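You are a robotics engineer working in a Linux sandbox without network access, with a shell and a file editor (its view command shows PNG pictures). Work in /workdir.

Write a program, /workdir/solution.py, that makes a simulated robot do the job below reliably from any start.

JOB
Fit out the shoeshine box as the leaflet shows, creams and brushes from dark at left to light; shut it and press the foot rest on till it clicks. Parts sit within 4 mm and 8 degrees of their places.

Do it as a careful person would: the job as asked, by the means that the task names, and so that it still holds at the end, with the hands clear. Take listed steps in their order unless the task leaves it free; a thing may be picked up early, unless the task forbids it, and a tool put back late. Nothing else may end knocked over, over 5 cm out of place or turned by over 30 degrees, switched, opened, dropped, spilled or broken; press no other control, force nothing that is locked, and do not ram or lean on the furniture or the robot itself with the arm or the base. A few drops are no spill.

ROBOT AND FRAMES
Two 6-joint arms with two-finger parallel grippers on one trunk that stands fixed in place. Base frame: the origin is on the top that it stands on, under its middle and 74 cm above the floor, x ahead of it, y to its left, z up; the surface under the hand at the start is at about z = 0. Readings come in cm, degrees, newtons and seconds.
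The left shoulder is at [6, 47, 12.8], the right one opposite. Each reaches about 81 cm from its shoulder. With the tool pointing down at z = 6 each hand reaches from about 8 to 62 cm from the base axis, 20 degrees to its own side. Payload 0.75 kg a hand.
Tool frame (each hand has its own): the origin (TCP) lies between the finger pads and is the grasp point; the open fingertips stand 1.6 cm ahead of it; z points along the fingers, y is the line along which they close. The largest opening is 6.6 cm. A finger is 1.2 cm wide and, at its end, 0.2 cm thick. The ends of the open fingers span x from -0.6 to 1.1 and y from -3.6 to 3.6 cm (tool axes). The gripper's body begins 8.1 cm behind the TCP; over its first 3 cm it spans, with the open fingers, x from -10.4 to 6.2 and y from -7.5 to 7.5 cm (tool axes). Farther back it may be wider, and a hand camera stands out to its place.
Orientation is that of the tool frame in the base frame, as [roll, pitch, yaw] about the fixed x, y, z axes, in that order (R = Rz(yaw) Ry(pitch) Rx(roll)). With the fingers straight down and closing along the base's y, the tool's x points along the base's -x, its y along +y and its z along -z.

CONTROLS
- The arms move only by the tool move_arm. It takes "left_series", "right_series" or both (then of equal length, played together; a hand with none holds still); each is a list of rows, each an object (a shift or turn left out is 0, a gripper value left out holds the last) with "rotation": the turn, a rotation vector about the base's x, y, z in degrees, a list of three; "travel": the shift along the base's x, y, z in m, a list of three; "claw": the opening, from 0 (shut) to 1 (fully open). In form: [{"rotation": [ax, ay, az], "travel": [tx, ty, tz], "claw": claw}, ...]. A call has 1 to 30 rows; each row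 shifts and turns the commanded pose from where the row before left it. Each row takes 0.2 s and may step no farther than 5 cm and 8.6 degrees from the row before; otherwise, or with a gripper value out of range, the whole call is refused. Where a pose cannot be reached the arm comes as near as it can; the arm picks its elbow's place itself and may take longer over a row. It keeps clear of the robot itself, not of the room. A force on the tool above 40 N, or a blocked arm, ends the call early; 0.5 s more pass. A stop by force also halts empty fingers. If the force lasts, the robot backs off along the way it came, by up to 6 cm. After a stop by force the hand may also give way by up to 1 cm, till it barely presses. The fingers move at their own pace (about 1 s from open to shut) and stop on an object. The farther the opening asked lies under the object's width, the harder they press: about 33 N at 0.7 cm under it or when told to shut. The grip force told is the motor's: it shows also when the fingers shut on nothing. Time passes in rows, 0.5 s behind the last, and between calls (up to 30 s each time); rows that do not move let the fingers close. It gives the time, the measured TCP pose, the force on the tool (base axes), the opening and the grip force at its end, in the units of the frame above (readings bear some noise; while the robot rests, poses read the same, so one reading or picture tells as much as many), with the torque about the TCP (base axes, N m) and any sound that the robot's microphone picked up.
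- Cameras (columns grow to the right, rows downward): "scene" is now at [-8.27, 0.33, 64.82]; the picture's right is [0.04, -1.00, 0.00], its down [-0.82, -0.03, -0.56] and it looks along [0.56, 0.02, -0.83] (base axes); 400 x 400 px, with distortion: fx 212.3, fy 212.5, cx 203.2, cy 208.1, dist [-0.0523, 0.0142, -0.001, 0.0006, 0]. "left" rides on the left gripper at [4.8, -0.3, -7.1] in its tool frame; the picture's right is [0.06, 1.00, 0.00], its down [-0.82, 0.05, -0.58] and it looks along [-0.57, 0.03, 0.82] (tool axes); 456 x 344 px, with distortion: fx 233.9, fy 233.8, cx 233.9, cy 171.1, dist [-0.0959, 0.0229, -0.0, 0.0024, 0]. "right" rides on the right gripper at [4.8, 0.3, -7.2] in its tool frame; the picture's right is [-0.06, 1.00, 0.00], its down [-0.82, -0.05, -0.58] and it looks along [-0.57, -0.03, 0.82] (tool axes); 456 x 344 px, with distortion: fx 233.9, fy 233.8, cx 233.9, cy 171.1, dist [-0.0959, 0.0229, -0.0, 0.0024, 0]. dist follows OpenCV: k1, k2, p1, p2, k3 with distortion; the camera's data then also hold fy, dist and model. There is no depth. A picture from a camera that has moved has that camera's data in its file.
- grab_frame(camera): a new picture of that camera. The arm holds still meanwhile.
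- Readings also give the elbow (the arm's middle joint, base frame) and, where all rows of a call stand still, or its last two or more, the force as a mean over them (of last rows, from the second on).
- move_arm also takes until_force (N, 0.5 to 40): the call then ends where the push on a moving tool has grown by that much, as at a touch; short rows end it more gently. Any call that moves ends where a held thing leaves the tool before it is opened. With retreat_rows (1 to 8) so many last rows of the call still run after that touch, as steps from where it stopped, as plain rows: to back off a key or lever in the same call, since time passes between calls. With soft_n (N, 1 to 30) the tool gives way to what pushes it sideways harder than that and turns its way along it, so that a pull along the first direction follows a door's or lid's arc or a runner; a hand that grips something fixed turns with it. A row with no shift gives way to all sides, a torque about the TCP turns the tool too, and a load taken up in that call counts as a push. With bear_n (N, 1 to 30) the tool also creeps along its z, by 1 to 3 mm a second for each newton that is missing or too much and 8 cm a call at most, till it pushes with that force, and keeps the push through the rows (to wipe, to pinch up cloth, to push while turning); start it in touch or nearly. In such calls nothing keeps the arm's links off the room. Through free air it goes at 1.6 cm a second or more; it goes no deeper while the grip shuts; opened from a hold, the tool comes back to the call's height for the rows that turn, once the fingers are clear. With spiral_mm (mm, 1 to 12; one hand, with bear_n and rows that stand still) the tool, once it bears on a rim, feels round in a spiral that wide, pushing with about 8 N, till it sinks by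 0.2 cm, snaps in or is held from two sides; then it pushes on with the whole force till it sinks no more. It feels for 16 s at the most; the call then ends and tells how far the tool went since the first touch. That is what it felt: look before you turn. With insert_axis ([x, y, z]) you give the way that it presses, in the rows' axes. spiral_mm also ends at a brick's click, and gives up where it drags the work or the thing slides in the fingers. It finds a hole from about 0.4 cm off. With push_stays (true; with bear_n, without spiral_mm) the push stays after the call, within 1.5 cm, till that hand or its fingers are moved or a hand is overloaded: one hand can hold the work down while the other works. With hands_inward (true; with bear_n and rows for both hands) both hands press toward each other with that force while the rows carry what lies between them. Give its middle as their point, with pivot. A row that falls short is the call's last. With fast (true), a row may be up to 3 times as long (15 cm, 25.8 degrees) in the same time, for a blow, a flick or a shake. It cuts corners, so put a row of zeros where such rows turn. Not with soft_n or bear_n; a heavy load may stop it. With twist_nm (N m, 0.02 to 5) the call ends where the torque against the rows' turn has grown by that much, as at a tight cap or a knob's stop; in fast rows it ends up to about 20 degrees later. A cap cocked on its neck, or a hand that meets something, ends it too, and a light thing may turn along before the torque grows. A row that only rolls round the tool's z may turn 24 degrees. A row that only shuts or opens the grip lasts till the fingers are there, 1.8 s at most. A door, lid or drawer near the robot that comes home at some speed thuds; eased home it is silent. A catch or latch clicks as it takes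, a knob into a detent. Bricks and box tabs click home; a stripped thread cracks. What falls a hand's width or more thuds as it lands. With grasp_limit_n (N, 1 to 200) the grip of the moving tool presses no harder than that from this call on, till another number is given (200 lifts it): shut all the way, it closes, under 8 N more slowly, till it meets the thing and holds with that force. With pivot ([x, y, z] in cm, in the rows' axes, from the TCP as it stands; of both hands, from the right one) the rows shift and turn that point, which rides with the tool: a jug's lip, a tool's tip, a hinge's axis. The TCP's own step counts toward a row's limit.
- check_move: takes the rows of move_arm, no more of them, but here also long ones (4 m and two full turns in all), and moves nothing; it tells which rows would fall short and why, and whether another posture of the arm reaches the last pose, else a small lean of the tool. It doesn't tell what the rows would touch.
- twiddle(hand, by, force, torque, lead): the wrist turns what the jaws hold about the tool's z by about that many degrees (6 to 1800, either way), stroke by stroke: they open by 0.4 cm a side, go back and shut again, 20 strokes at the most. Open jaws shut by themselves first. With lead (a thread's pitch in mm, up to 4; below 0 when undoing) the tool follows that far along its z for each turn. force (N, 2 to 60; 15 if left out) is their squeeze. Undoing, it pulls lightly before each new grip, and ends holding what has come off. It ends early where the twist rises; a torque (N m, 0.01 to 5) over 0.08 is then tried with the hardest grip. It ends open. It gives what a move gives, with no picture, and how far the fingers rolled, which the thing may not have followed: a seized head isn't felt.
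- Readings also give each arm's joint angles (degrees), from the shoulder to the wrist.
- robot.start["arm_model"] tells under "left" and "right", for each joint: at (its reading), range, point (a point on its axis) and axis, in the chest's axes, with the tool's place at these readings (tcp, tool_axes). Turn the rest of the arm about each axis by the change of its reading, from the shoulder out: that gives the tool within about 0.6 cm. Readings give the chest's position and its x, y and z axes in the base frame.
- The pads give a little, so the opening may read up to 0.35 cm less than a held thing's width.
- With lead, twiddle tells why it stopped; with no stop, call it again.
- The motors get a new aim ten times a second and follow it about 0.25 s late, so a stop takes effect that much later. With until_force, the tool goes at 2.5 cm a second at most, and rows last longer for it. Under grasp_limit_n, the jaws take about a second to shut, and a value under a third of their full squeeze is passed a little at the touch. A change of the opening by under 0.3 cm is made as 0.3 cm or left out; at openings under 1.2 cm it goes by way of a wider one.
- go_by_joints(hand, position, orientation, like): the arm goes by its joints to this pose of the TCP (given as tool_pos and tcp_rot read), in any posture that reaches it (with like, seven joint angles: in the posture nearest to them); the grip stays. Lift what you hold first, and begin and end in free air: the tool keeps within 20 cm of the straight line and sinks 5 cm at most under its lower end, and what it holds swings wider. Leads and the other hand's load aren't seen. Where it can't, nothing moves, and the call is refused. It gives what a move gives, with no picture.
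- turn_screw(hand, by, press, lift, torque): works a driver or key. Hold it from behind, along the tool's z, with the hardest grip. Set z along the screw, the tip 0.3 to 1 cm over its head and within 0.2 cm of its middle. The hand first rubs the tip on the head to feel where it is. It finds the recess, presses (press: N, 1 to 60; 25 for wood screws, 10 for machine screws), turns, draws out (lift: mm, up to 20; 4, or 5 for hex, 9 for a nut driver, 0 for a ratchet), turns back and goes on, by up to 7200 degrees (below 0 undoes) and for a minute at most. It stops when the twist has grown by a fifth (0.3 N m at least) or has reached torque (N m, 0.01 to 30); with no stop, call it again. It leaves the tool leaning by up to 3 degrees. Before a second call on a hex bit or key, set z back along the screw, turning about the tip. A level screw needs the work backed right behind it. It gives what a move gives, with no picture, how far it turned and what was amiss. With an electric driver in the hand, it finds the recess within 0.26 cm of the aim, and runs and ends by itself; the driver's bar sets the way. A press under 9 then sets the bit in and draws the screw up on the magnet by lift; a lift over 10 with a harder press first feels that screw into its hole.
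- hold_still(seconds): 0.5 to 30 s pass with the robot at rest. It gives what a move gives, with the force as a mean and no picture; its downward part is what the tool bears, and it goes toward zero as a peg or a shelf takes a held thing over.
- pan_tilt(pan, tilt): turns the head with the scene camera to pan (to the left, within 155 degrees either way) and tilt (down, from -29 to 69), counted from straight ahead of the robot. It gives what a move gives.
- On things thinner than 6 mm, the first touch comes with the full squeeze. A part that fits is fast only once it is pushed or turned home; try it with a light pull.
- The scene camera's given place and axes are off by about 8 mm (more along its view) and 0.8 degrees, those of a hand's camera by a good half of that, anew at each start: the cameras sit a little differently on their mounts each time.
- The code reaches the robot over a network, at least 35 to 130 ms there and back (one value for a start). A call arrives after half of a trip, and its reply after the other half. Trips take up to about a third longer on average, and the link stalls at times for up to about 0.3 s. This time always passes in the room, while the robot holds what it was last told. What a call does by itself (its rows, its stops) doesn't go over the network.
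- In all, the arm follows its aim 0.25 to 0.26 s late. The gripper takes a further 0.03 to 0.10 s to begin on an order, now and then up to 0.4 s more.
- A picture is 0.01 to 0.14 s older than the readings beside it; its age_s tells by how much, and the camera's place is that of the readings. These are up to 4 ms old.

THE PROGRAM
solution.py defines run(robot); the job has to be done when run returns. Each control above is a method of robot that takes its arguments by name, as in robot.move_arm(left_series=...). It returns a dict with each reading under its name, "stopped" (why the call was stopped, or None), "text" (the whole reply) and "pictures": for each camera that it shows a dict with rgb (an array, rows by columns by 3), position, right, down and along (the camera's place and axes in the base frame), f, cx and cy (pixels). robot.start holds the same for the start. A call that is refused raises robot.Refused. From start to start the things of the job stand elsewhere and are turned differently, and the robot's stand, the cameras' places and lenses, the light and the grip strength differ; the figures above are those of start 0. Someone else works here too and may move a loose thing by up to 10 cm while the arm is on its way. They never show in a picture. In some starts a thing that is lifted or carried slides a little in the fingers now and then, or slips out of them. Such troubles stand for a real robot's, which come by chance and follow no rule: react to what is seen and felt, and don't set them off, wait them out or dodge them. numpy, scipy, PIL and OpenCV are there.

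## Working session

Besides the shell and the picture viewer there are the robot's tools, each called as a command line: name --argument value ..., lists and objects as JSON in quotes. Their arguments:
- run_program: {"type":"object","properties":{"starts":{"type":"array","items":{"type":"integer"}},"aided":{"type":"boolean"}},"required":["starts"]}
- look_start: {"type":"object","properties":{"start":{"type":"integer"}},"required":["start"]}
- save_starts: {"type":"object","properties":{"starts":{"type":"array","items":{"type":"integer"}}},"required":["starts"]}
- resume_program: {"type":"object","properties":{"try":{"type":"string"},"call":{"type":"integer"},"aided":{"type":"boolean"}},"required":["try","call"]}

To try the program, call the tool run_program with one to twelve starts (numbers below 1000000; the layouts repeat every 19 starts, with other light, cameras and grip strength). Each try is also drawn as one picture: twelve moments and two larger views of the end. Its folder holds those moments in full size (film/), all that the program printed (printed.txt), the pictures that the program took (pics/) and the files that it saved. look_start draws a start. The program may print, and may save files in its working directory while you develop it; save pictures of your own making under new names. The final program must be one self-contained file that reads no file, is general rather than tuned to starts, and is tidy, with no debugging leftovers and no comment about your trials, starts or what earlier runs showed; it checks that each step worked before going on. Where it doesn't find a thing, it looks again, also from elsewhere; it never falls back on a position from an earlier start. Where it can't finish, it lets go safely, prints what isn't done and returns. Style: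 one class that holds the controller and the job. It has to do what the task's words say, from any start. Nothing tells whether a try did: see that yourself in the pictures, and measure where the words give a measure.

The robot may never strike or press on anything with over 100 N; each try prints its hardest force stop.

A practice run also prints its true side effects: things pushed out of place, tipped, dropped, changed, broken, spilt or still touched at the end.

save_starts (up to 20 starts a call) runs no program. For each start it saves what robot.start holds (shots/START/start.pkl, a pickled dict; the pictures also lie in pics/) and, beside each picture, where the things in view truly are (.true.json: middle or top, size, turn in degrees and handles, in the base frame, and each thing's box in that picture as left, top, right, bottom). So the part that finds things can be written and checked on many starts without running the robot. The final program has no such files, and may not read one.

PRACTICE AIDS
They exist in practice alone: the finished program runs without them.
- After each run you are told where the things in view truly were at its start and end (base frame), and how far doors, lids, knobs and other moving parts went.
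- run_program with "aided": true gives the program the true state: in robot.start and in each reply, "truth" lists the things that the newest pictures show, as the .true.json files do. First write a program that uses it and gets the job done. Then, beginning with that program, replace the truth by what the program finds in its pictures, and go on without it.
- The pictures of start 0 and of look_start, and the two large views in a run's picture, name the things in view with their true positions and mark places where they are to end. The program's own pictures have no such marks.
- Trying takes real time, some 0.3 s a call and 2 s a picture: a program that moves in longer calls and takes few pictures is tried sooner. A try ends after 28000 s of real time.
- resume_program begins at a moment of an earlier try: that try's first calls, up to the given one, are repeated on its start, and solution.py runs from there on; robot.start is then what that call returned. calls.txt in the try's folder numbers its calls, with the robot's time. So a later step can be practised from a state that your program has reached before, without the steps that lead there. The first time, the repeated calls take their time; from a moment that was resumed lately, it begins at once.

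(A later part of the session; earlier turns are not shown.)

run_program --starts '[1,2,3,4,5,6,7,8]' --aided true

```text
start 1: the program ran to its end; ended at 764 s after 392 calls; force stops 1, the hardest at 40 N; side effects: shine horn is still touched; picture: runs/015_start1/film.png
truly, at the start (base frame, cm): long divider middle [63.0, -1.0, 2.9], turned 90.0 degrees; short divider middle [39.0, 21.0, 2.9], turned 90.0 degrees; short divider middle [39.0, 26.0, 2.9], turned 90.0 degrees; short divider middle [39.0, 31.0, 2.9], turned 90.0 degrees; black shoe cream middle [49.0, 30.5, 3.5], turned 90.0 degrees; brown shoe cream middle [49.0, 38.5, 3.5], turned 90.0 degrees; white shoe cream middle [49.0, 22.5, 3.5], turned 90.0 degrees; black shine brush middle [63.2, 37.5, 2.6], turned 90.0 degrees; cream shine brush middle [56.0, 37.5, 2.6], turned 90.0 degrees; round dauber middle [56.5, 21.0, 5.5], turned 90.0 degrees; round dauber middle [56.5, 27.0, 5.5], turned 90.0 degrees; shoe horn middle [39.0, 39.0, 6.2], turned 90.0 degrees; shoeshine lid middle [50.5, -29.8, 3.7], turned 180.0 degrees; foot rest middle [63.3, 23.1, 2.3], turned 90.0 degrees; shoeshine box middle [47.0, -0.2, 4.6], turned 90.0 degrees; shoeshine box leaflet middle [19.6, 9.7, 13.3], turned 87.0 degrees
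truly, at the end (base frame, cm): long divider middle [63.0, -1.0, 2.9], turned 90.0 degrees; short divider middle [39.0, 21.0, 2.9], turned 90.0 degrees; short divider middle [39.0, 26.0, 2.9], turned 90.0 degrees; short divider middle [39.0, 31.0, 2.9], turned 90.0 degrees; black shoe cream middle [49.0, 30.5, 3.5], turned 90.0 degrees; brown shoe cream middle [49.0, 38.5, 3.5], turned 90.0 degrees; white shoe cream middle [49.0, 22.5, 3.5], turned 90.0 degrees; black shine brush middle [63.2, 37.5, 2.6], turned 90.0 degrees; cream shine brush middle [56.0, 37.5, 2.6], turned 90.0 degrees; round dauber middle [42.4, 13.9, 6.3], turned 104.0 degrees; round dauber middle [48.7, 14.0, 6.3], turned 122.0 degrees; shoe horn middle [47.3, -14.0, 14.1], turned 93.0 degrees; shoeshine lid middle [46.0, -1.0, 10.4], turned -88.0 degrees; foot rest middle [46.0, -1.2, 13.5], turned -88.0 degrees; shoeshine box middle [46.0, -0.7, 4.6], turned 92.0 degrees; blue work board middle [50.5, 4.0, 1.6], turned 90.0 degrees
ntimeError: the right arm was stopped: stopped in row 4 (right hand): the force on the tool passed its limit at 40 N (the readings are from after the stop); the commanded pose is now the measured one

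start 2: the program ran to its end; ended at 447 s after 258 calls; force stops 0; side effects: shine short0 is still touched; picture: runs/015_start2/film.png
truly, at the start (base frame, cm): long divider middle [63.0, -1.0, 2.9], turned 90.0 degrees; short divider middle [39.0, 21.0, 2.9], turned 90.0 degrees; short divider middle [39.0, 26.0, 2.9], turned 90.0 degrees; short divider middle [39.0, 31.0, 2.9], turned 90.0 degrees; black shoe cream middle [49.0, 30.5, 3.5], turned 90.0 degrees; brown shoe cream middle [49.0, 38.5, 3.5], turned 90.0 degrees; white shoe cream middle [49.0, 22.5, 3.5], turned 90.0 degrees; black shine brush middle [63.2, 37.5, 2.6], turned 90.0 degrees; cream shine brush middle [56.0, 37.5, 2.6], turned 90.0 degrees; round dauber middle [56.5, 21.0, 5.5], turned 90.0 degrees; round dauber middle [56.5, 27.0, 5.5], turned 90.0 degrees; shoe horn middle [39.0, 39.0, 6.2], turned 90.0 degrees; shoeshine lid middle [50.5, -29.8, 3.7], turned 180.0 degrees; foot rest middle [63.3, 23.1, 2.3], turned 90.0 degrees; shoeshine box leaflet middle [20.1, -6.0, 13.3], turned 96.0 degrees; shoeshine box middle [47.0, -0.2, 4.6], turned 90.0 degrees
truly, at the end (base frame, cm): long divider middle [46.0, -0.3, 3.7], turned 88.0 degrees; short divider middle [42.6, -4.7, 7.7], turned 91.0 degrees; short divider middle [39.0, 25.9, 2.9], turned 90.0 degrees; short divider middle [39.0, 30.9, 2.9], turned 90.0 degrees; black shoe cream middle [49.0, 30.4, 3.5], turned 90.0 degrees; brown shoe cream middle [49.0, 38.4, 3.5], turned 90.0 degrees; white shoe cream middle [49.0, 22.4, 3.5], turned 90.0 degrees; black shine brush middle [63.2, 37.4, 2.6], turned 90.0 degrees; cream shine brush middle [56.0, 37.4, 2.6], turned 90.0 degrees; round dauber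 middle [56.5, 20.9, 5.5], turned 90.0 degrees; round dauber middle [56.5, 26.9, 5.5], turned 90.0 degrees; shoe horn middle [39.0, 38.9, 6.2], turned 90.0 degrees; shoeshine lid middle [50.5, -29.9, 3.7], turned 180.0 degrees; foot rest middle [63.3, 23.1, 2.3], turned 90.0 degrees; shoeshine box middle [45.6, 0.1, 4.6], turned 97.0 degrees; blue work board middle [50.5, 3.9, 1.6], turned 90.0 degrees
step, release)
    ~~~~~~~~~~^^^^^^^^^^^^^^^^^^^^^^
  File "solution.py", line 1331, in lower
    raise RuntimeError(f"the {thing.kind} does not go in")
RuntimeError: the short divider does not go in

start 3: the program ran to its end; ended at 146 s after 88 calls; force stops 0; side effects: none; picture: runs/015_start3/film.png
truly, at the start (base frame, cm): long divider middle [63.0, -1.0, 2.9], turned 90.0 degrees; short divider middle [39.0, 21.0, 2.9], turned 90.0 degrees; short divider middle [39.0, 26.0, 2.9], turned 90.0 degrees; short divider middle [39.0, 31.0, 2.9], turned 90.0 degrees; black shoe cream middle [49.0, 30.5, 3.5], turned 90.0 degrees; brown shoe cream middle [49.0, 38.5, 3.5], turned 90.0 degrees; white shoe cream middle [49.0, 22.5, 3.5], turned 90.0 degrees; black shine brush middle [63.2, 37.5, 2.6], turned 90.0 degrees; cream shine brush middle [56.0, 37.5, 2.6], turned 90.0 degrees; round dauber middle [56.5, 21.0, 5.5], turned 90.0 degrees; round dauber middle [56.5, 27.0, 5.5], turned 90.0 degrees; shoe horn middle [39.0, 39.0, 6.2], turned 90.0 degrees; shoeshine lid middle [50.5, -29.8, 3.7], turned 180.0 degrees; foot rest middle [63.3, 23.2, 2.3], turned 90.0 degrees; shoeshine box middle [47.0, -0.2, 4.6], turned 90.0 degrees; shoeshine box leaflet middle [19.4, 11.5, 13.3], turned 94.0 degrees
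truly, at the end (base frame, cm): long divider middle [63.0, -1.0, 2.9], turned 90.0 degrees; short divider middle [39.0, 21.0, 2.9], turned 90.0 degrees; short divider middle [39.0, 26.0, 2.9], turned 90.0 degrees; short divider middle [39.0, 31.0, 2.9], turned 90.0 degrees; black shoe cream middle [49.0, 30.5, 3.5], turned 90.0 degrees; brown shoe cream middle [49.0, 38.5, 3.5], turned 90.0 degrees; white shoe cream middle [49.0, 22.5, 3.5], turned 90.0 degrees; black shine brush middle [63.2, 37.5, 2.6], turned 90.0 degrees; cream shine brush middle [56.0, 37.5, 2.6], turned 90.0 degrees; round dauber middle [56.5, 21.0, 5.5], turned 90.0 degrees; round dauber middle [56.5, 27.0, 5.5], turned 90.0 degrees; shoe horn middle [39.0, 39.0, 6.2], turned 90.0 degrees; shoeshine lid middle [46.7, -0.7, 10.4], turned -90.0 degrees; foot rest middle [63.3, 23.2, 2.3], turned 90.0 degrees; shoeshine box middle [46.8, -0.4, 4.6], turned 90.0 degrees; blue work board middle [50.5, 4.0, 1.6], turned 90.0 degrees
ing, step, np.array(costs))
  File "solution.py", line 1149, in way_costs
    raise RuntimeError(f"no way to get the {thing.kind} to its place")
RuntimeError: no way to get the foot rest to its place

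start 4: the program ran to its end; ended at 549 s after 320 calls; force stops 1, the hardest at 45 N; side effects: none; picture: runs/015_start4/film.png
truly, at the start (base frame, cm): long divider middle [63.0, -1.0, 2.9], turned 90.0 degrees; short divider middle [39.0, 21.0, 2.9], turned 90.0 degrees; short divider middle [39.0, 26.0, 2.9], turned 90.0 degrees; short divider middle [39.0, 31.0, 2.9], turned 90.0 degrees; black shoe cream middle [49.0, 30.5, 3.5], turned 90.0 degrees; brown shoe cream middle [49.0, 38.5, 3.5], turned 90.0 degrees; white shoe cream middle [49.0, 22.5, 3.5], turned 90.0 degrees; black shine brush middle [63.2, 37.5, 2.6], turned 90.0 degrees; cream shine brush middle [56.0, 37.5, 2.6], turned 90.0 degrees; round dauber middle [56.5, 21.0, 5.5], turned 90.0 degrees; round dauber middle [56.5, 27.0, 5.5], turned 90.0 degrees; shoe horn middle [39.0, 39.0, 6.2], turned 90.0 degrees; shoeshine lid middle [50.5, -29.8, 3.7], turned 180.0 degrees; foot rest middle [63.3, 23.1, 2.3], turned 90.0 degrees; shoeshine box middle [47.0, -0.2, 4.6], turned 90.0 degrees; shoeshine box leaflet middle [18.6, 9.5, 13.3], turned 91.0 degrees
truly, at the end (base frame, cm): long divider middle [45.2, -0.6, 3.7], turned 89.0 degrees; short divider middle [39.0, 31.0, 2.9], turned 90.0 degrees; black shoe cream middle [45.0, 27.4, 3.5], turned 94.0 degrees; brown shoe cream middle [49.0, 38.5, 3.5], turned 90.0 degrees; white shoe cream middle [49.0, 22.5, 3.5], turned 90.0 degrees; black shine brush middle [63.2, 37.5, 2.6], turned 90.0 degrees; cream shine brush middle [56.0, 37.5, 2.6], turned 90.0 degrees; round dauber middle [56.5, 21.0, 5.5], turned 90.0 degrees; round dauber middle [56.5, 27.0, 5.5], turned 90.0 degrees; shoe horn middle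 [39.0, 39.0, 6.2], turned 90.0 degrees; shoeshine lid middle [50.5, -29.8, 3.7], turned 180.0 degrees; foot rest middle [63.3, 23.1, 2.3], turned 90.0 degrees; blue work board middle [50.5, 4.0, 1.6], turned 90.0 degrees; shoeshine box middle [45.2, -0.3, 4.6], turned 89.0 degrees; shoeshine box leaflet middle [18.6, 9.5, 13.3], turned 91.0 degrees; yellow t-shirt middle [32.6, -56.4, 3.2], its own corners (two of the hem, then the upper outer ends) [[41.4, -55.6, 0.2], [34.1, -56.9, 0.1], [28.1, -46.6, 0.1], [38.5, -64.0, 0.1]], the middle of its top edge [23.9, -54.1, 0.2], 22% lying open
RuntimeError: the left arm was stopped: stopped in row 4 (left hand): the force on the tool passed its limit at 45 N (the readings are from after the stop); the commanded pose is now the measured one

start 5: the program ran to its end; ended at 150 s after 88 calls; force stops 0; side effects: none; picture: runs/015_start5/film.png
truly, at the start (base frame, cm): long divider middle [63.0, -1.0, 2.9], turned 90.0 degrees; short divider middle [39.0, 21.0, 2.9], turned 90.0 degrees; short divider middle [39.0, 26.0, 2.9], turned 90.0 degrees; short divider middle [39.0, 31.0, 2.9], turned 90.0 degrees; black shoe cream middle [49.0, 30.5, 3.5], turned 90.0 degrees; brown shoe cream middle [49.0, 38.5, 3.5], turned 90.0 degrees; white shoe cream middle [49.0, 22.5, 3.5], turned 90.0 degrees; black shine brush middle [63.2, 37.5, 2.6], turned 90.0 degrees; cream shine brush middle [56.0, 37.5, 2.6], turned 90.0 degrees; round dauber middle [56.5, 21.0, 5.5], turned 90.0 degrees; round dauber middle [56.5, 27.0, 5.5], turned 90.0 degrees; shoe horn middle [39.0, 39.0, 6.2], turned 90.0 degrees; shoeshine lid middle [50.5, -29.8, 3.7], turned 180.0 degrees; foot rest middle [63.3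, 23.1, 2.3], turned 90.0 degrees; shoeshine box leaflet middle [20.6, 4.3, 13.3], turned 86.0 degrees; shoeshine box middle [47.0, -0.2, 4.6], turned 90.0 degrees
truly, at the end (base frame, cm): long divider middle [63.0, -1.0, 2.9], turned 90.0 degrees; short divider middle [39.0, 21.0, 2.9], turned 90.0 degrees; short divider middle [39.0, 26.0, 2.9], turned 90.0 degrees; short divider middle [39.0, 31.0, 2.9], turned 90.0 degrees; black shoe cream middle [49.0, 30.5, 3.5], turned 90.0 degrees; brown shoe cream middle [49.0, 38.5, 3.5], turned 90.0 degrees; white shoe cream middle [49.0, 22.5, 3.5], turned 90.0 degrees; black shine brush middle [63.2, 37.5, 2.6], turned 90.0 degrees; cream shine brush middle [56.0, 37.5, 2.6], turned 90.0 degrees; round dauber middle [56.5, 21.0, 5.5], turned 90.0 degrees; round dauber middle [56.5, 27.0, 5.5], turned 90.0 degrees; shoe horn middle [39.0, 39.0, 6.2], turned 90.0 degrees; shoeshine lid middle [46.7, -0.7, 10.4], turned -89.0 degrees; foot rest middle [63.3, 23.1, 2.3], turned 90.0 degrees; blue work board middle [50.5, 4.0, 1.6], turned 90.0 degrees; shoeshine box middle [46.7, -0.4, 4.6], turned 91.0 degrees
 in new
    r=old(self,*a,**k)
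  File "solution.py", line 1054, in glide
    raise RuntimeError(f"the {arm.name} arm cannot move straight there")
RuntimeError: the left arm cannot move straight there

start 6: the program ran to its end; ended at 284 s after 134 calls; force stops 0; side effects: shine long is still touched; picture: runs/015_start6/film.png
truly, at the start (base frame, cm): long divider middle [63.0, -1.0, 2.9], turned 90.0 degrees; short divider middle [39.0, 21.0, 2.9], turned 90.0 degrees; short divider middle [39.0, 26.0, 2.9], turned 90.0 degrees; short divider middle [39.0, 31.0, 2.9], turned 90.0 degrees; black shoe cream middle [49.0, 30.5, 3.5], turned 90.0 degrees; brown shoe cream middle [49.0, 38.5, 3.5], turned 90.0 degrees; white shoe cream middle [49.0, 22.5, 3.5], turned 90.0 degrees; black shine brush middle [63.2, 37.5, 2.6], turned 90.0 degrees; cream shine brush middle [56.0, 37.5, 2.6], turned 90.0 degrees; round dauber middle [56.5, 21.0, 5.5], turned 90.0 degrees; round dauber middle [56.5, 27.0, 5.5], turned 90.0 degrees; shoe horn middle [39.0, 39.0, 6.2], turned 90.0 degrees; shoeshine lid middle [50.5, -29.8, 3.7], turned 180.0 degrees; foot rest middle [63.3, 23.1, 2.3], turned 90.0 degrees; shoeshine box leaflet middle [19.2, 3.2, 13.3], turned 94.0 degrees; shoeshine box middle [47.0, -0.2, 4.6], turned 90.0 degrees
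truly, at the end (base frame, cm): long divider middle [46.3, 0.3, 7.2], turned 92.0 degrees; short divider middle [39.0, 21.0, 2.9], turned 90.0 degrees; short divider middle [39.0, 26.0, 2.9], turned 90.0 degrees; short divider middle [39.0, 31.0, 2.9], turned 90.0 degrees; black shoe cream middle [49.0, 30.5, 3.5], turned 90.0 degrees; brown shoe cream middle [49.0, 38.5, 3.5], turned 90.0 degrees; white shoe cream middle [49.0, 22.5, 3.5], turned 90.0 degrees; black shine brush middle [63.2, 37.5, 2.6], turned 90.0 degrees; cream shine brush middle [56.0, 37.5, 2.6], turned 90.0 degrees; round dauber middle [56.5, 21.0, 5.5], turned 90.0 degrees; round dauber middle [56.5, 27.0, 5.5], turned 90.0 degrees; shoe horn middle [39.0, 39.0, 6.2], turned 90.0 degrees; shoeshine lid middle [50.5, -29.8, 3.7], turned 180.0 degrees; foot rest middle [63.3, 23.1, 2.3], turned 90.0 degrees; shoeshine box middle [45.7, -1.6, 4.6], turned 98.0 degrees; blue work board middle [50.5, 4.0, 1.6], turned 90.0 degrees
 step, release)
    ~~~~~~~~~~^^^^^^^^^^^^^^^^^^^^^^
  File "solution.py", line 1331, in lower
    raise RuntimeError(f"the {thing.kind} does not go in")
RuntimeError: the long divider does not go in

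start 7: the program ran to its end; ended at 482 s after 285 calls; force stops 0; side effects: shine dauber1 is still touched; picture: runs/015_start7/film.png
truly, at the start (base frame, cm): long divider middle [63.0, -1.0, 2.9], turned 90.0 degrees; short divider middle [39.0, 21.0, 2.9], turned 90.0 degrees; short divider middle [39.0, 26.0, 2.9], turned 90.0 degrees; short divider middle [39.0, 31.0, 2.9], turned 90.0 degrees; black shoe cream middle [49.0, 30.5, 3.5], turned 90.0 degrees; brown shoe cream middle [49.0, 38.5, 3.5], turned 90.0 degrees; white shoe cream middle [49.0, 22.5, 3.5], turned 90.0 degrees; black shine brush middle [63.2, 37.5, 2.6], turned 90.0 degrees; cream shine brush middle [56.0, 37.5, 2.6], turned 90.0 degrees; round dauber middle [56.5, 21.0, 5.5], turned 90.0 degrees; round dauber middle [56.5, 27.0, 5.5], turned 90.0 degrees; shoe horn middle [39.0, 39.0, 6.2], turned 90.0 degrees; shoeshine lid middle [50.5, -29.8, 3.7], turned 180.0 degrees; foot rest middle [63.3, 23.2, 2.3], turned 90.0 degrees; shoeshine box leaflet middle [20.3, 9.5, 13.3], turned 87.0 degrees; shoeshine box middle [47.0, -0.2, 4.6], turned 90.0 degrees
truly, at the end (base frame, cm): long divider middle [63.4, 1.1, 2.9], turned 90.0 degrees; short divider middle [39.4, 23.1, 2.9], turned 90.0 degrees; short divider middle [39.4, 28.1, 2.9], turned 90.0 degrees; short divider middle [39.4, 33.1, 2.9], turned 90.0 degrees; black shoe cream middle [49.4, 32.6, 3.5], turned 90.0 degrees; brown shoe cream middle [49.4, 40.6, 3.5], turned 90.0 degrees; white shoe cream middle [49.4, 24.7, 3.5], turned 90.0 degrees; black shine brush middle [63.6, 39.6, 2.6], turned 90.0 degrees; cream shine brush middle [56.4, 39.6, 2.6], turned 90.0 degrees; round dauber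 middle [44.5, 20.6, 6.3], turned 105.0 degrees; round dauber middle [50.3, 15.8, 12.1], turned 72.0 degrees; shoe horn middle [39.4, 41.4, 6.2], turned 90.0 degrees; shoeshine lid middle [48.3, 5.9, 10.4], turned -87.0 degrees; foot rest middle [48.3, 5.7, 13.5], turned -87.0 degrees; shoeshine box middle [48.3, 6.1, 4.6], turned 93.0 degrees; blue work board middle [50.9, 6.1, 1.6], turned 90.0 degrees
ly['stopped'] or 'out of reach'}")
RuntimeError: the right arm was stopped: stopped in row 23 (right hand): the arm was blocked (hand on something outside); the commanded pose is now the measured one

start 8: the program ran to its end; ended at 247 s after 145 calls; force stops 0; side effects: shine long is still touched; picture: runs/015_start8/film.png
truly, at the start (base frame, cm): long divider middle [63.0, -1.0, 2.9], turned 90.0 degrees; short divider middle [39.0, 21.0, 2.9], turned 90.0 degrees; short divider middle [39.0, 26.0, 2.9], turned 90.0 degrees; short divider middle [39.0, 31.0, 2.9], turned 90.0 degrees; black shoe cream middle [49.0, 30.5, 3.5], turned 90.0 degrees; brown shoe cream middle [49.0, 38.5, 3.5], turned 90.0 degrees; white shoe cream middle [49.0, 22.5, 3.5], turned 90.0 degrees; black shine brush middle [63.2, 37.5, 2.6], turned 90.0 degrees; cream shine brush middle [56.0, 37.5, 2.6], turned 90.0 degrees; round dauber middle [56.5, 21.0, 5.5], turned 90.0 degrees; round dauber middle [56.5, 27.0, 5.5], turned 90.0 degrees; shoe horn middle [39.0, 39.0, 6.2], turned 90.0 degrees; shoeshine lid middle [50.5, -29.8, 3.7], turned 180.0 degrees; foot rest middle [63.3, 23.1, 2.3], turned 90.0 degrees; shoeshine box middle [47.0, -0.2, 4.6], turned 90.0 degrees; shoeshine box leaflet middle [20.9, 13.5, 13.3], turned 92.0 degrees
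truly, at the end (base frame, cm): long divider middle [46.4, -0.4, 8.0], turned 88.0 degrees; short divider middle [39.0, 20.9, 2.9], turned 90.0 degrees; short divider middle [39.0, 25.9, 2.9], turned 90.0 degrees; short divider middle [39.0, 30.9, 2.9], turned 90.0 degrees; black shoe cream middle [49.0, 30.4, 3.5], turned 90.0 degrees; brown shoe cream middle [49.0, 38.4, 3.5], turned 90.0 degrees; white shoe cream middle [49.0, 22.4, 3.5], turned 90.0 degrees; black shine brush middle [63.2, 37.4, 2.6], turned 90.0 degrees; cream shine brush middle [56.0, 37.4, 2.6], turned 90.0 degrees; round dauber middle [56.5, 20.9, 5.5], turned 90.0 degrees; round dauber middle [56.5, 26.9, 5.5], turned 90.0 degrees; shoe horn middle [39.0, 38.9, 6.2], turned 90.0 degrees; shoeshine lid middle [50.5, -29.9, 3.7], turned 180.0 degrees; foot rest middle [63.3, 23.0, 2.3], turned 90.0 degrees; shoeshine box middle [46.4, -0.2, 4.6], turned 88.0 degrees; blue work board middle [50.5, 3.9, 1.6], turned 90.0 degrees
 step, release)
    ~~~~~~~~~~^^^^^^^^^^^^^^^^^^^^^^
  File "solution.py", line 1331, in lower
    raise RuntimeError(f"the {thing.kind} does not go in")
RuntimeError: the long divider does not go in
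```

```bash
cd /workdir; for s in 2 4 6 8 1 7; do echo S$s; grep -E 'STEP|felt|!!|Error:' runs/015_start$s/dev.txt | sed -E 's/the commanded pose is now the measured one//g; s/stopped in row [0-9]+ \((left|right) hand\): //g; s/the (left|right) tool went since the first touch/went/; s/  +/ /g; s/\[\[.*//' | awk -F'|' '{ if ($0 ~ /!!/) print substr($1,1,75) $2; else print $0}' | cut -c1-170 ; done
```

```text
S2
STEP 0 long divider call 15 clock 28.4 cpu 2
 felt True mode 1 h 3.30 box [46.83 -0.62 -0.61]
 !! 65 None went: [-0.11, 0.3, -0.06]  
 felt True mode 0 h 0.12 box [46.78 -0.56 -0.33]
 !! 73 None went: [-0.54, 0.37, -0.33]  
 felt False mode 0 h 4.42 box [46.77 -0.56 -0.33]
 felt False mode 1 h 4.10 box [46.24 -0.68 0.77]
 !! 104 it sank and bears again, or is held from two sides; went: [-0.35, 0 it sank and bears again, or is held from two sides; 
 felt True mode 0 h 0.22 box [46.35 -0.75 1.18]
STEP 1 short divider call 110 clock 193.9 cpu 11
 felt False mode 1 h 4.30 box [46.22 -0.74 1.36]
 !! 155 None went: [0.45, 0.25, 0.01]  
 felt False mode 0 h 4.53 box [46.23 -0.73 1.45]
 !! 163 None went: [1.01, 0.24, 0.0]  
 felt False mode 0 h 4.53 box [46.23 -0.75 1.49]
 felt False mode 1 h 4.34 box [46.3 -0.75 1.46]
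 !! 194 None went: [0.07, -0.22, -0.07]  
 felt False mode 0 h 4.36 box [46.25 -0.72 1.53]
 !! 202 None went: [0.13, -0.15, -0.07]  
 felt False mode 0 h 4.33 box [46.24 -0.73 1.54]
 felt False mode 1 h 4.32 box [46.22 -0.76 1.58]
 !! 233 None went: [0.34, -0.28, -0.05]  
 felt False mode 0 h 4.35 box [46.24 -0.75 1.55]
 felt False mode 1 h 4.28 box [46.21 -0.76 1.53]
RuntimeError: the short divider does not go in
S4
STEP 0 long divider call 15 clock 28.0 cpu 2
 felt True mode 1 h 2.56 box [46.94 -0.63 -0.08]
 !! 61 None went: [-0.3, 0.51, -0.25]  
 felt True mode 0 h 3.36 box [46.73 -0.46 0.26]
 !! 69 it sank and bears again, or is held from two sides; went: [-0.37, 0. it sank and bears again, or is held from two sides; 
 felt True mode 0 h 2.88 box [46.8 -0.58 0.39]
 felt False mode 1 h 4.23 box [46.8 -0.61 0.4 ]
 !! 96 it sank and bears again, or is held from two sides; went: [-0.25, 0. it sank and bears again, or is held from two sides; 
 felt False mode 0 h 4.22 box [46.8 -0.62 0.4 ]
 !! 104 it sank and bears again, or is held from two sides; went: [-0.12, 0 it sank and bears again, or is held from two sides; 
 felt False mode 0 h 4.19 box [46.8 -0.62 0.4 ]
 felt False mode 1 h 4.18 box [45.76 -0.52 -1.62]
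 !! 129 it sank and bears again, or is held from two sides; went: [-0.42, - it sank and bears again, or is held from two sides; 
 felt True mode 0 h 1.51 box [45.62 -0.4 -1.59]
STEP 1 short divider call 135 clock 229.2 cpu 12
 felt True mode 1 h 3.24 box [45.64 -0.47 -1.42]
 !! 208 None went: [-0.18, -0.4, -0.08]  
 felt True mode 0 h 0.21 box [45.46 -0.81 -1. ]
 !! 216 it sank and bears again, or is held from two sides; went: [-0.08, - it sank and bears again, or is held from two sides; 
 felt True mode 0 h 0.33 box [45.41 -0.85 -1. ]
 felt True mode 1 h 3.40 box [45.39 -0.85 -0.85]
 !! 235 it sank and bears again, or is held from two sides; went: [-0.32, - it sank and bears again, or is held from two sides; 
 felt True mode 0 h 0.35 box [45.38 -0.84 -0.85]
STEP 2 short divider call 241 clock 421.4 cpu 21
 felt True mode 1 h 2.94 box [45.34 -0.83 -0.98]
 !! 277 it sank and bears again, or is held from two sides; went: [0.05, -0 it sank and bears again, or is held from two sides; 
 felt True mode 0 h 0.18 box [45.35 -0.85 -1.06]
 !! 285 None went: [0.26, -0.57, -0.63]  
 felt False mode 0 h 3.95 box [45.2 -0.81 -0.62]
 felt True mode 1 h 3.14 box [45.17 -0.78 -0.63]
 !! 307 it sank and bears again, or is held from two sides; went: [0.09, 0. it sank and bears again, or is held from two sides; 
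 felt True mode 0 h 0.39 box [45.19 -0.79 -0.66]
STEP 3 short divider call 313 clock 534.8 cpu 27
 !! 320 the force on the tool passed its limit at 45 N (the readings are fr the force on the tool passed its limit at 45 N (the readings are from after the stop); 
RuntimeError: the left arm was stopped: the force on the tool passed its limit at 45 N (the readings are from after the stop); 
S6
STEP 0 long divider call 15 clock 26.8 cpu 2
 felt True mode 1 h 2.63 box [46.76 -0.75 -0.24]
 !! 65 None went: [-0.41, 0.49, -0.07]  
 felt True mode 0 h 0.12 box [46.54 -0.51 0.39]
 !! 73 None went: [-0.41, 0.24, -0.56]  
 felt True mode 0 h 0.22 box [46.71 -0.36 0.68]
 felt False mode 1 h 5.12 box [46.36 -0.21 1.69]
 !! 94 None went: [-0.55, 0.45, -0.24]  
 felt False mode 0 h 5.05 box [46.36 -0.21 1.67]
 !! 102 it sank and bears again, or is held from two sides; went: [-0.12, 0 it sank and bears again, or is held from two sides; 
 felt False mode 0 h 4.78 box [46.36 -0.21 1.65]
 felt False mode 1 h 6.40 box [46.36 -0.19 1.66]
 !! 121 None went: [-0.01, -0.2, -0.15]  
 felt False mode 0 h 5.55 box [46.36 -0.19 1.67]
 felt False mode 1 h 5.85 box [46.36 -0.19 1.67]
RuntimeError: the long divider does not go in
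S8
STEP 0 long divider call 15 clock 28.6 cpu 2
 felt True mode 1 h 3.41 box [46.97 -0.66 0.08]
 !! 68 it sank and bears again, or is held from two sides; went: [-0.29, -0 it sank and bears again, or is held from two sides; 
 felt True mode 0 h 2.22 box [46.97 -0.67 0.1 ]
 !! 76 it sank and bears again, or is held from two sides; went: [-0.01, 0. it sank and bears again, or is held from two sides; 
 felt True mode 0 h 2.42 box [46.88 -0.72 0.2 ]
 felt False mode 1 h 5.66 box [46.64 -0.82 -1.14]
 !! 97 it sank and bears again, or is held from two sides; went: [-0.15, 0. it sank and bears again, or is held from two sides; 
 felt False mode 0 h 5.75 box [46.42 -0.6 -1.99]
 !! 105 it sank and bears again, or is held from two sides; went: [-0.22, 0 it sank and bears again, or is held from two sides; 
 felt False mode 0 h 4.67 box [46.39 -0.57 -2.1 ]
 felt False mode 1 h 4.48 box [46.38 -0.59 -2.11]
 !! 130 it sank and bears again, or is held from two sides; went: [-0.08, 0 it sank and bears again, or is held from two sides; 
 felt False mode 0 h 4.61 box [46.38 -0.59 -2.04]
 felt False mode 1 h 5.86 box [46.4 -0.62 -2.02]
RuntimeError: the long divider does not go in
S1
STEP 9 lid call 15 clock 27.4 cpu 2
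 felt True mode 1 h -0.07 box [46.93 -0.55 -0.03]
 !! 48 None went: [-0.37, -0.17, -0.31]  
 felt True mode 0 h -0.07 box [46.74 -0.73 -0.24]
 !! 56 it sank and bears again, or is held from two sides; went: [-0.24, -0 it sank and bears again, or is held from two sides; 
 felt False mode 0 h 0.67 box [46.45 -0.89 0.14]
 felt True mode 1 h 0.18 box [46.36 -0.96 0.28]
 !! 75 None went: [-0.28, -0.1, -0.3]  
 felt True mode 0 h 0.10 box [46.24 -1.13 1.16]
STEP 10 foot rest call 81 clock 157.4 cpu 7
 felt True mode 1 h 0.28 box [46.1 -1.03 1.88]
 !! 148 None went: [-0.2, 0.07, -0.05]  
 felt True mode 0 h 0.09 box [45.97 -0.82 1.77]
 !! 156 it sank and bears again, or is held from two sides; went: [0.3, 0.3 it sank and bears again, or is held from two sides; 
 felt True mode 0 h 0.09 box [45.95 -0.72 1.66]
 felt False mode 1 h 0.90 box [45.98 -0.8 2.19]
 !! 187 None went: [0.03, -0.15, -0.06]  
 felt True mode 0 h 0.06 box [46.01 -0.82 2.15]
 !! 200 None heard: snap  
STEP 11 dauber call 203 clock 381.1 cpu 16
 felt True mode 1 h 1.27 box [45.98 -0.84 1.91]
 !! 237 None went: [0.14, 0.04, -0.1]  
 felt True mode 0 h 0.25 box [45.97 -0.84 1.93]
 !! 245 it sank and bears again, or is held from two sides; went: [-0.57, 0 it sank and bears again, or is held from two sides; 
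 felt True mode 0 h 0.33 box [45.95 -0.83 1.99]
 felt True mode 1 h 1.48 box [45.99 -0.85 1.83]
 !! 264 None went: [-0.57, 0.1, -0.11]  
 felt False mode 0 h 2.44 box [45.98 -0.83 1.78]
 !! 272 None went: [0.2, -0.06, -0.16]  
 felt True mode 0 h 0.15 box [45.98 -0.85 1.86]
STEP 12 dauber call 278 clock 535.0 cpu 22
 felt True mode 1 h 1.35 box [45.89 -0.87 1.71]
 !! 309 None went: [-0.2, 0.38, -0.2]  
 felt False mode 0 h 2.40 box [45.91 -0.86 1.75]
 !! 317 None went: [-0.29, 0.47, -0.2]  
 felt False mode 0 h 2.35 box [45.9 -0.87 1.74]
 felt True mode 1 h 1.56 box [45.88 -0.86 1.72]
 !! 339 None went: [0.21, -0.3, -0.2]  
 felt False mode 0 h 2.44 box [45.88 -0.88 1.73]
 !! 347 it sank and bears again, or is held from two sides; went: [-0.43, 0 it sank and bears again, or is held from two sides; 
 felt True mode 0 h 0.26 box [45.87 -0.86 1.7 ]
STEP 13 shoe horn call 353 clock 686.9 cpu 29
 !! 392 the force on the tool passed its limit at 40 N (the readings are fr the force on the tool passed its limit at 40 N (the readings are from after the stop); 
RuntimeError: the right arm was stopped: the force on the tool passed its limit at 40 N (the readings are from after the stop); 
S7
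STEP 9 lid call 15 clock 27.7 cpu 2
 felt True mode 1 h 0.03 box [46.79 -0.5 -0.7 ]
 !! 60 it sank and bears again, or is held from two sides; went: [0.19, 0.0 it sank and bears again, or is held from two sides; 
 felt True mode 0 h -0.03 box [46.87 -0.49 -0.42]
 !! 68 it sank and bears again, or is held from two sides; went: [0.05, 0.0 it sank and bears again, or is held from two sides; 
 felt True mode 0 h 0.00 box [46.88 -0.46 -0.39]
 felt True mode 1 h 0.19 box [46.85 -0.42 -0.56]
 !! 87 it sank and bears again, or is held from two sides; went: [0.09, -0. it sank and bears again, or is held from two sides; 
 felt True mode 0 h 0.03 box [46.83 -0.39 -0.65]
STEP 10 foot rest call 93 clock 141.7 cpu 8
 felt True mode 1 h 0.21 box [46.94 -0.43 -0.29]
 !! 161 it sank and bears again, or is held from two sides; went: [0.19, 0. it sank and bears again, or is held from two sides; 
 felt True mode 0 h 0.17 box [46.93 -0.4 -0.32]
 !! 169 it sank and bears again, or is held from two sides; went: [0.14, 0. it sank and bears again, or is held from two sides; 
 felt True mode 0 h 0.34 box [46.93 -0.38 -0.26]
 felt True mode 1 h 0.24 box [46.91 -0.38 -0.36]
 !! 188 it sank and bears again, or is held from two sides; went: [0.2, 0.0 it sank and bears again, or is held from two sides; 
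 felt True mode 0 h 0.21 box [46.92 -0.38 -0.33]
 !! 202 None heard: snap  
STEP 11 dauber call 205 clock 326.0 cpu 16
 felt True mode 1 h 1.18 box [46.97 -0.45 -0.04]
 !! 239 None went: [0.21, -0.15, -0.16]  
 felt True mode 0 h 0.28 box [46.96 -0.48 -0.02]
 !! 247 None went: [-0.18, 0.29, -0.17]  
 felt False mode 0 h 2.52 box [46.9 -0.48 0.27]
 felt True mode 1 h 1.71 box [46.9 -0.5 0.26]
 !! 266 None went: [-0.22, 0.32, -0.19]  
 felt True mode 0 h 0.24 box [46.88 -0.49 0.29]
STEP 12 dauber call 272 clock 454.1 cpu 22
 !! 285 the arm was blocked (hand on something outside); stops so far: 1  the arm was blocked (hand on something outside); 
RuntimeError: the right arm was stopped: the arm was blocked (hand on something outside); 
```

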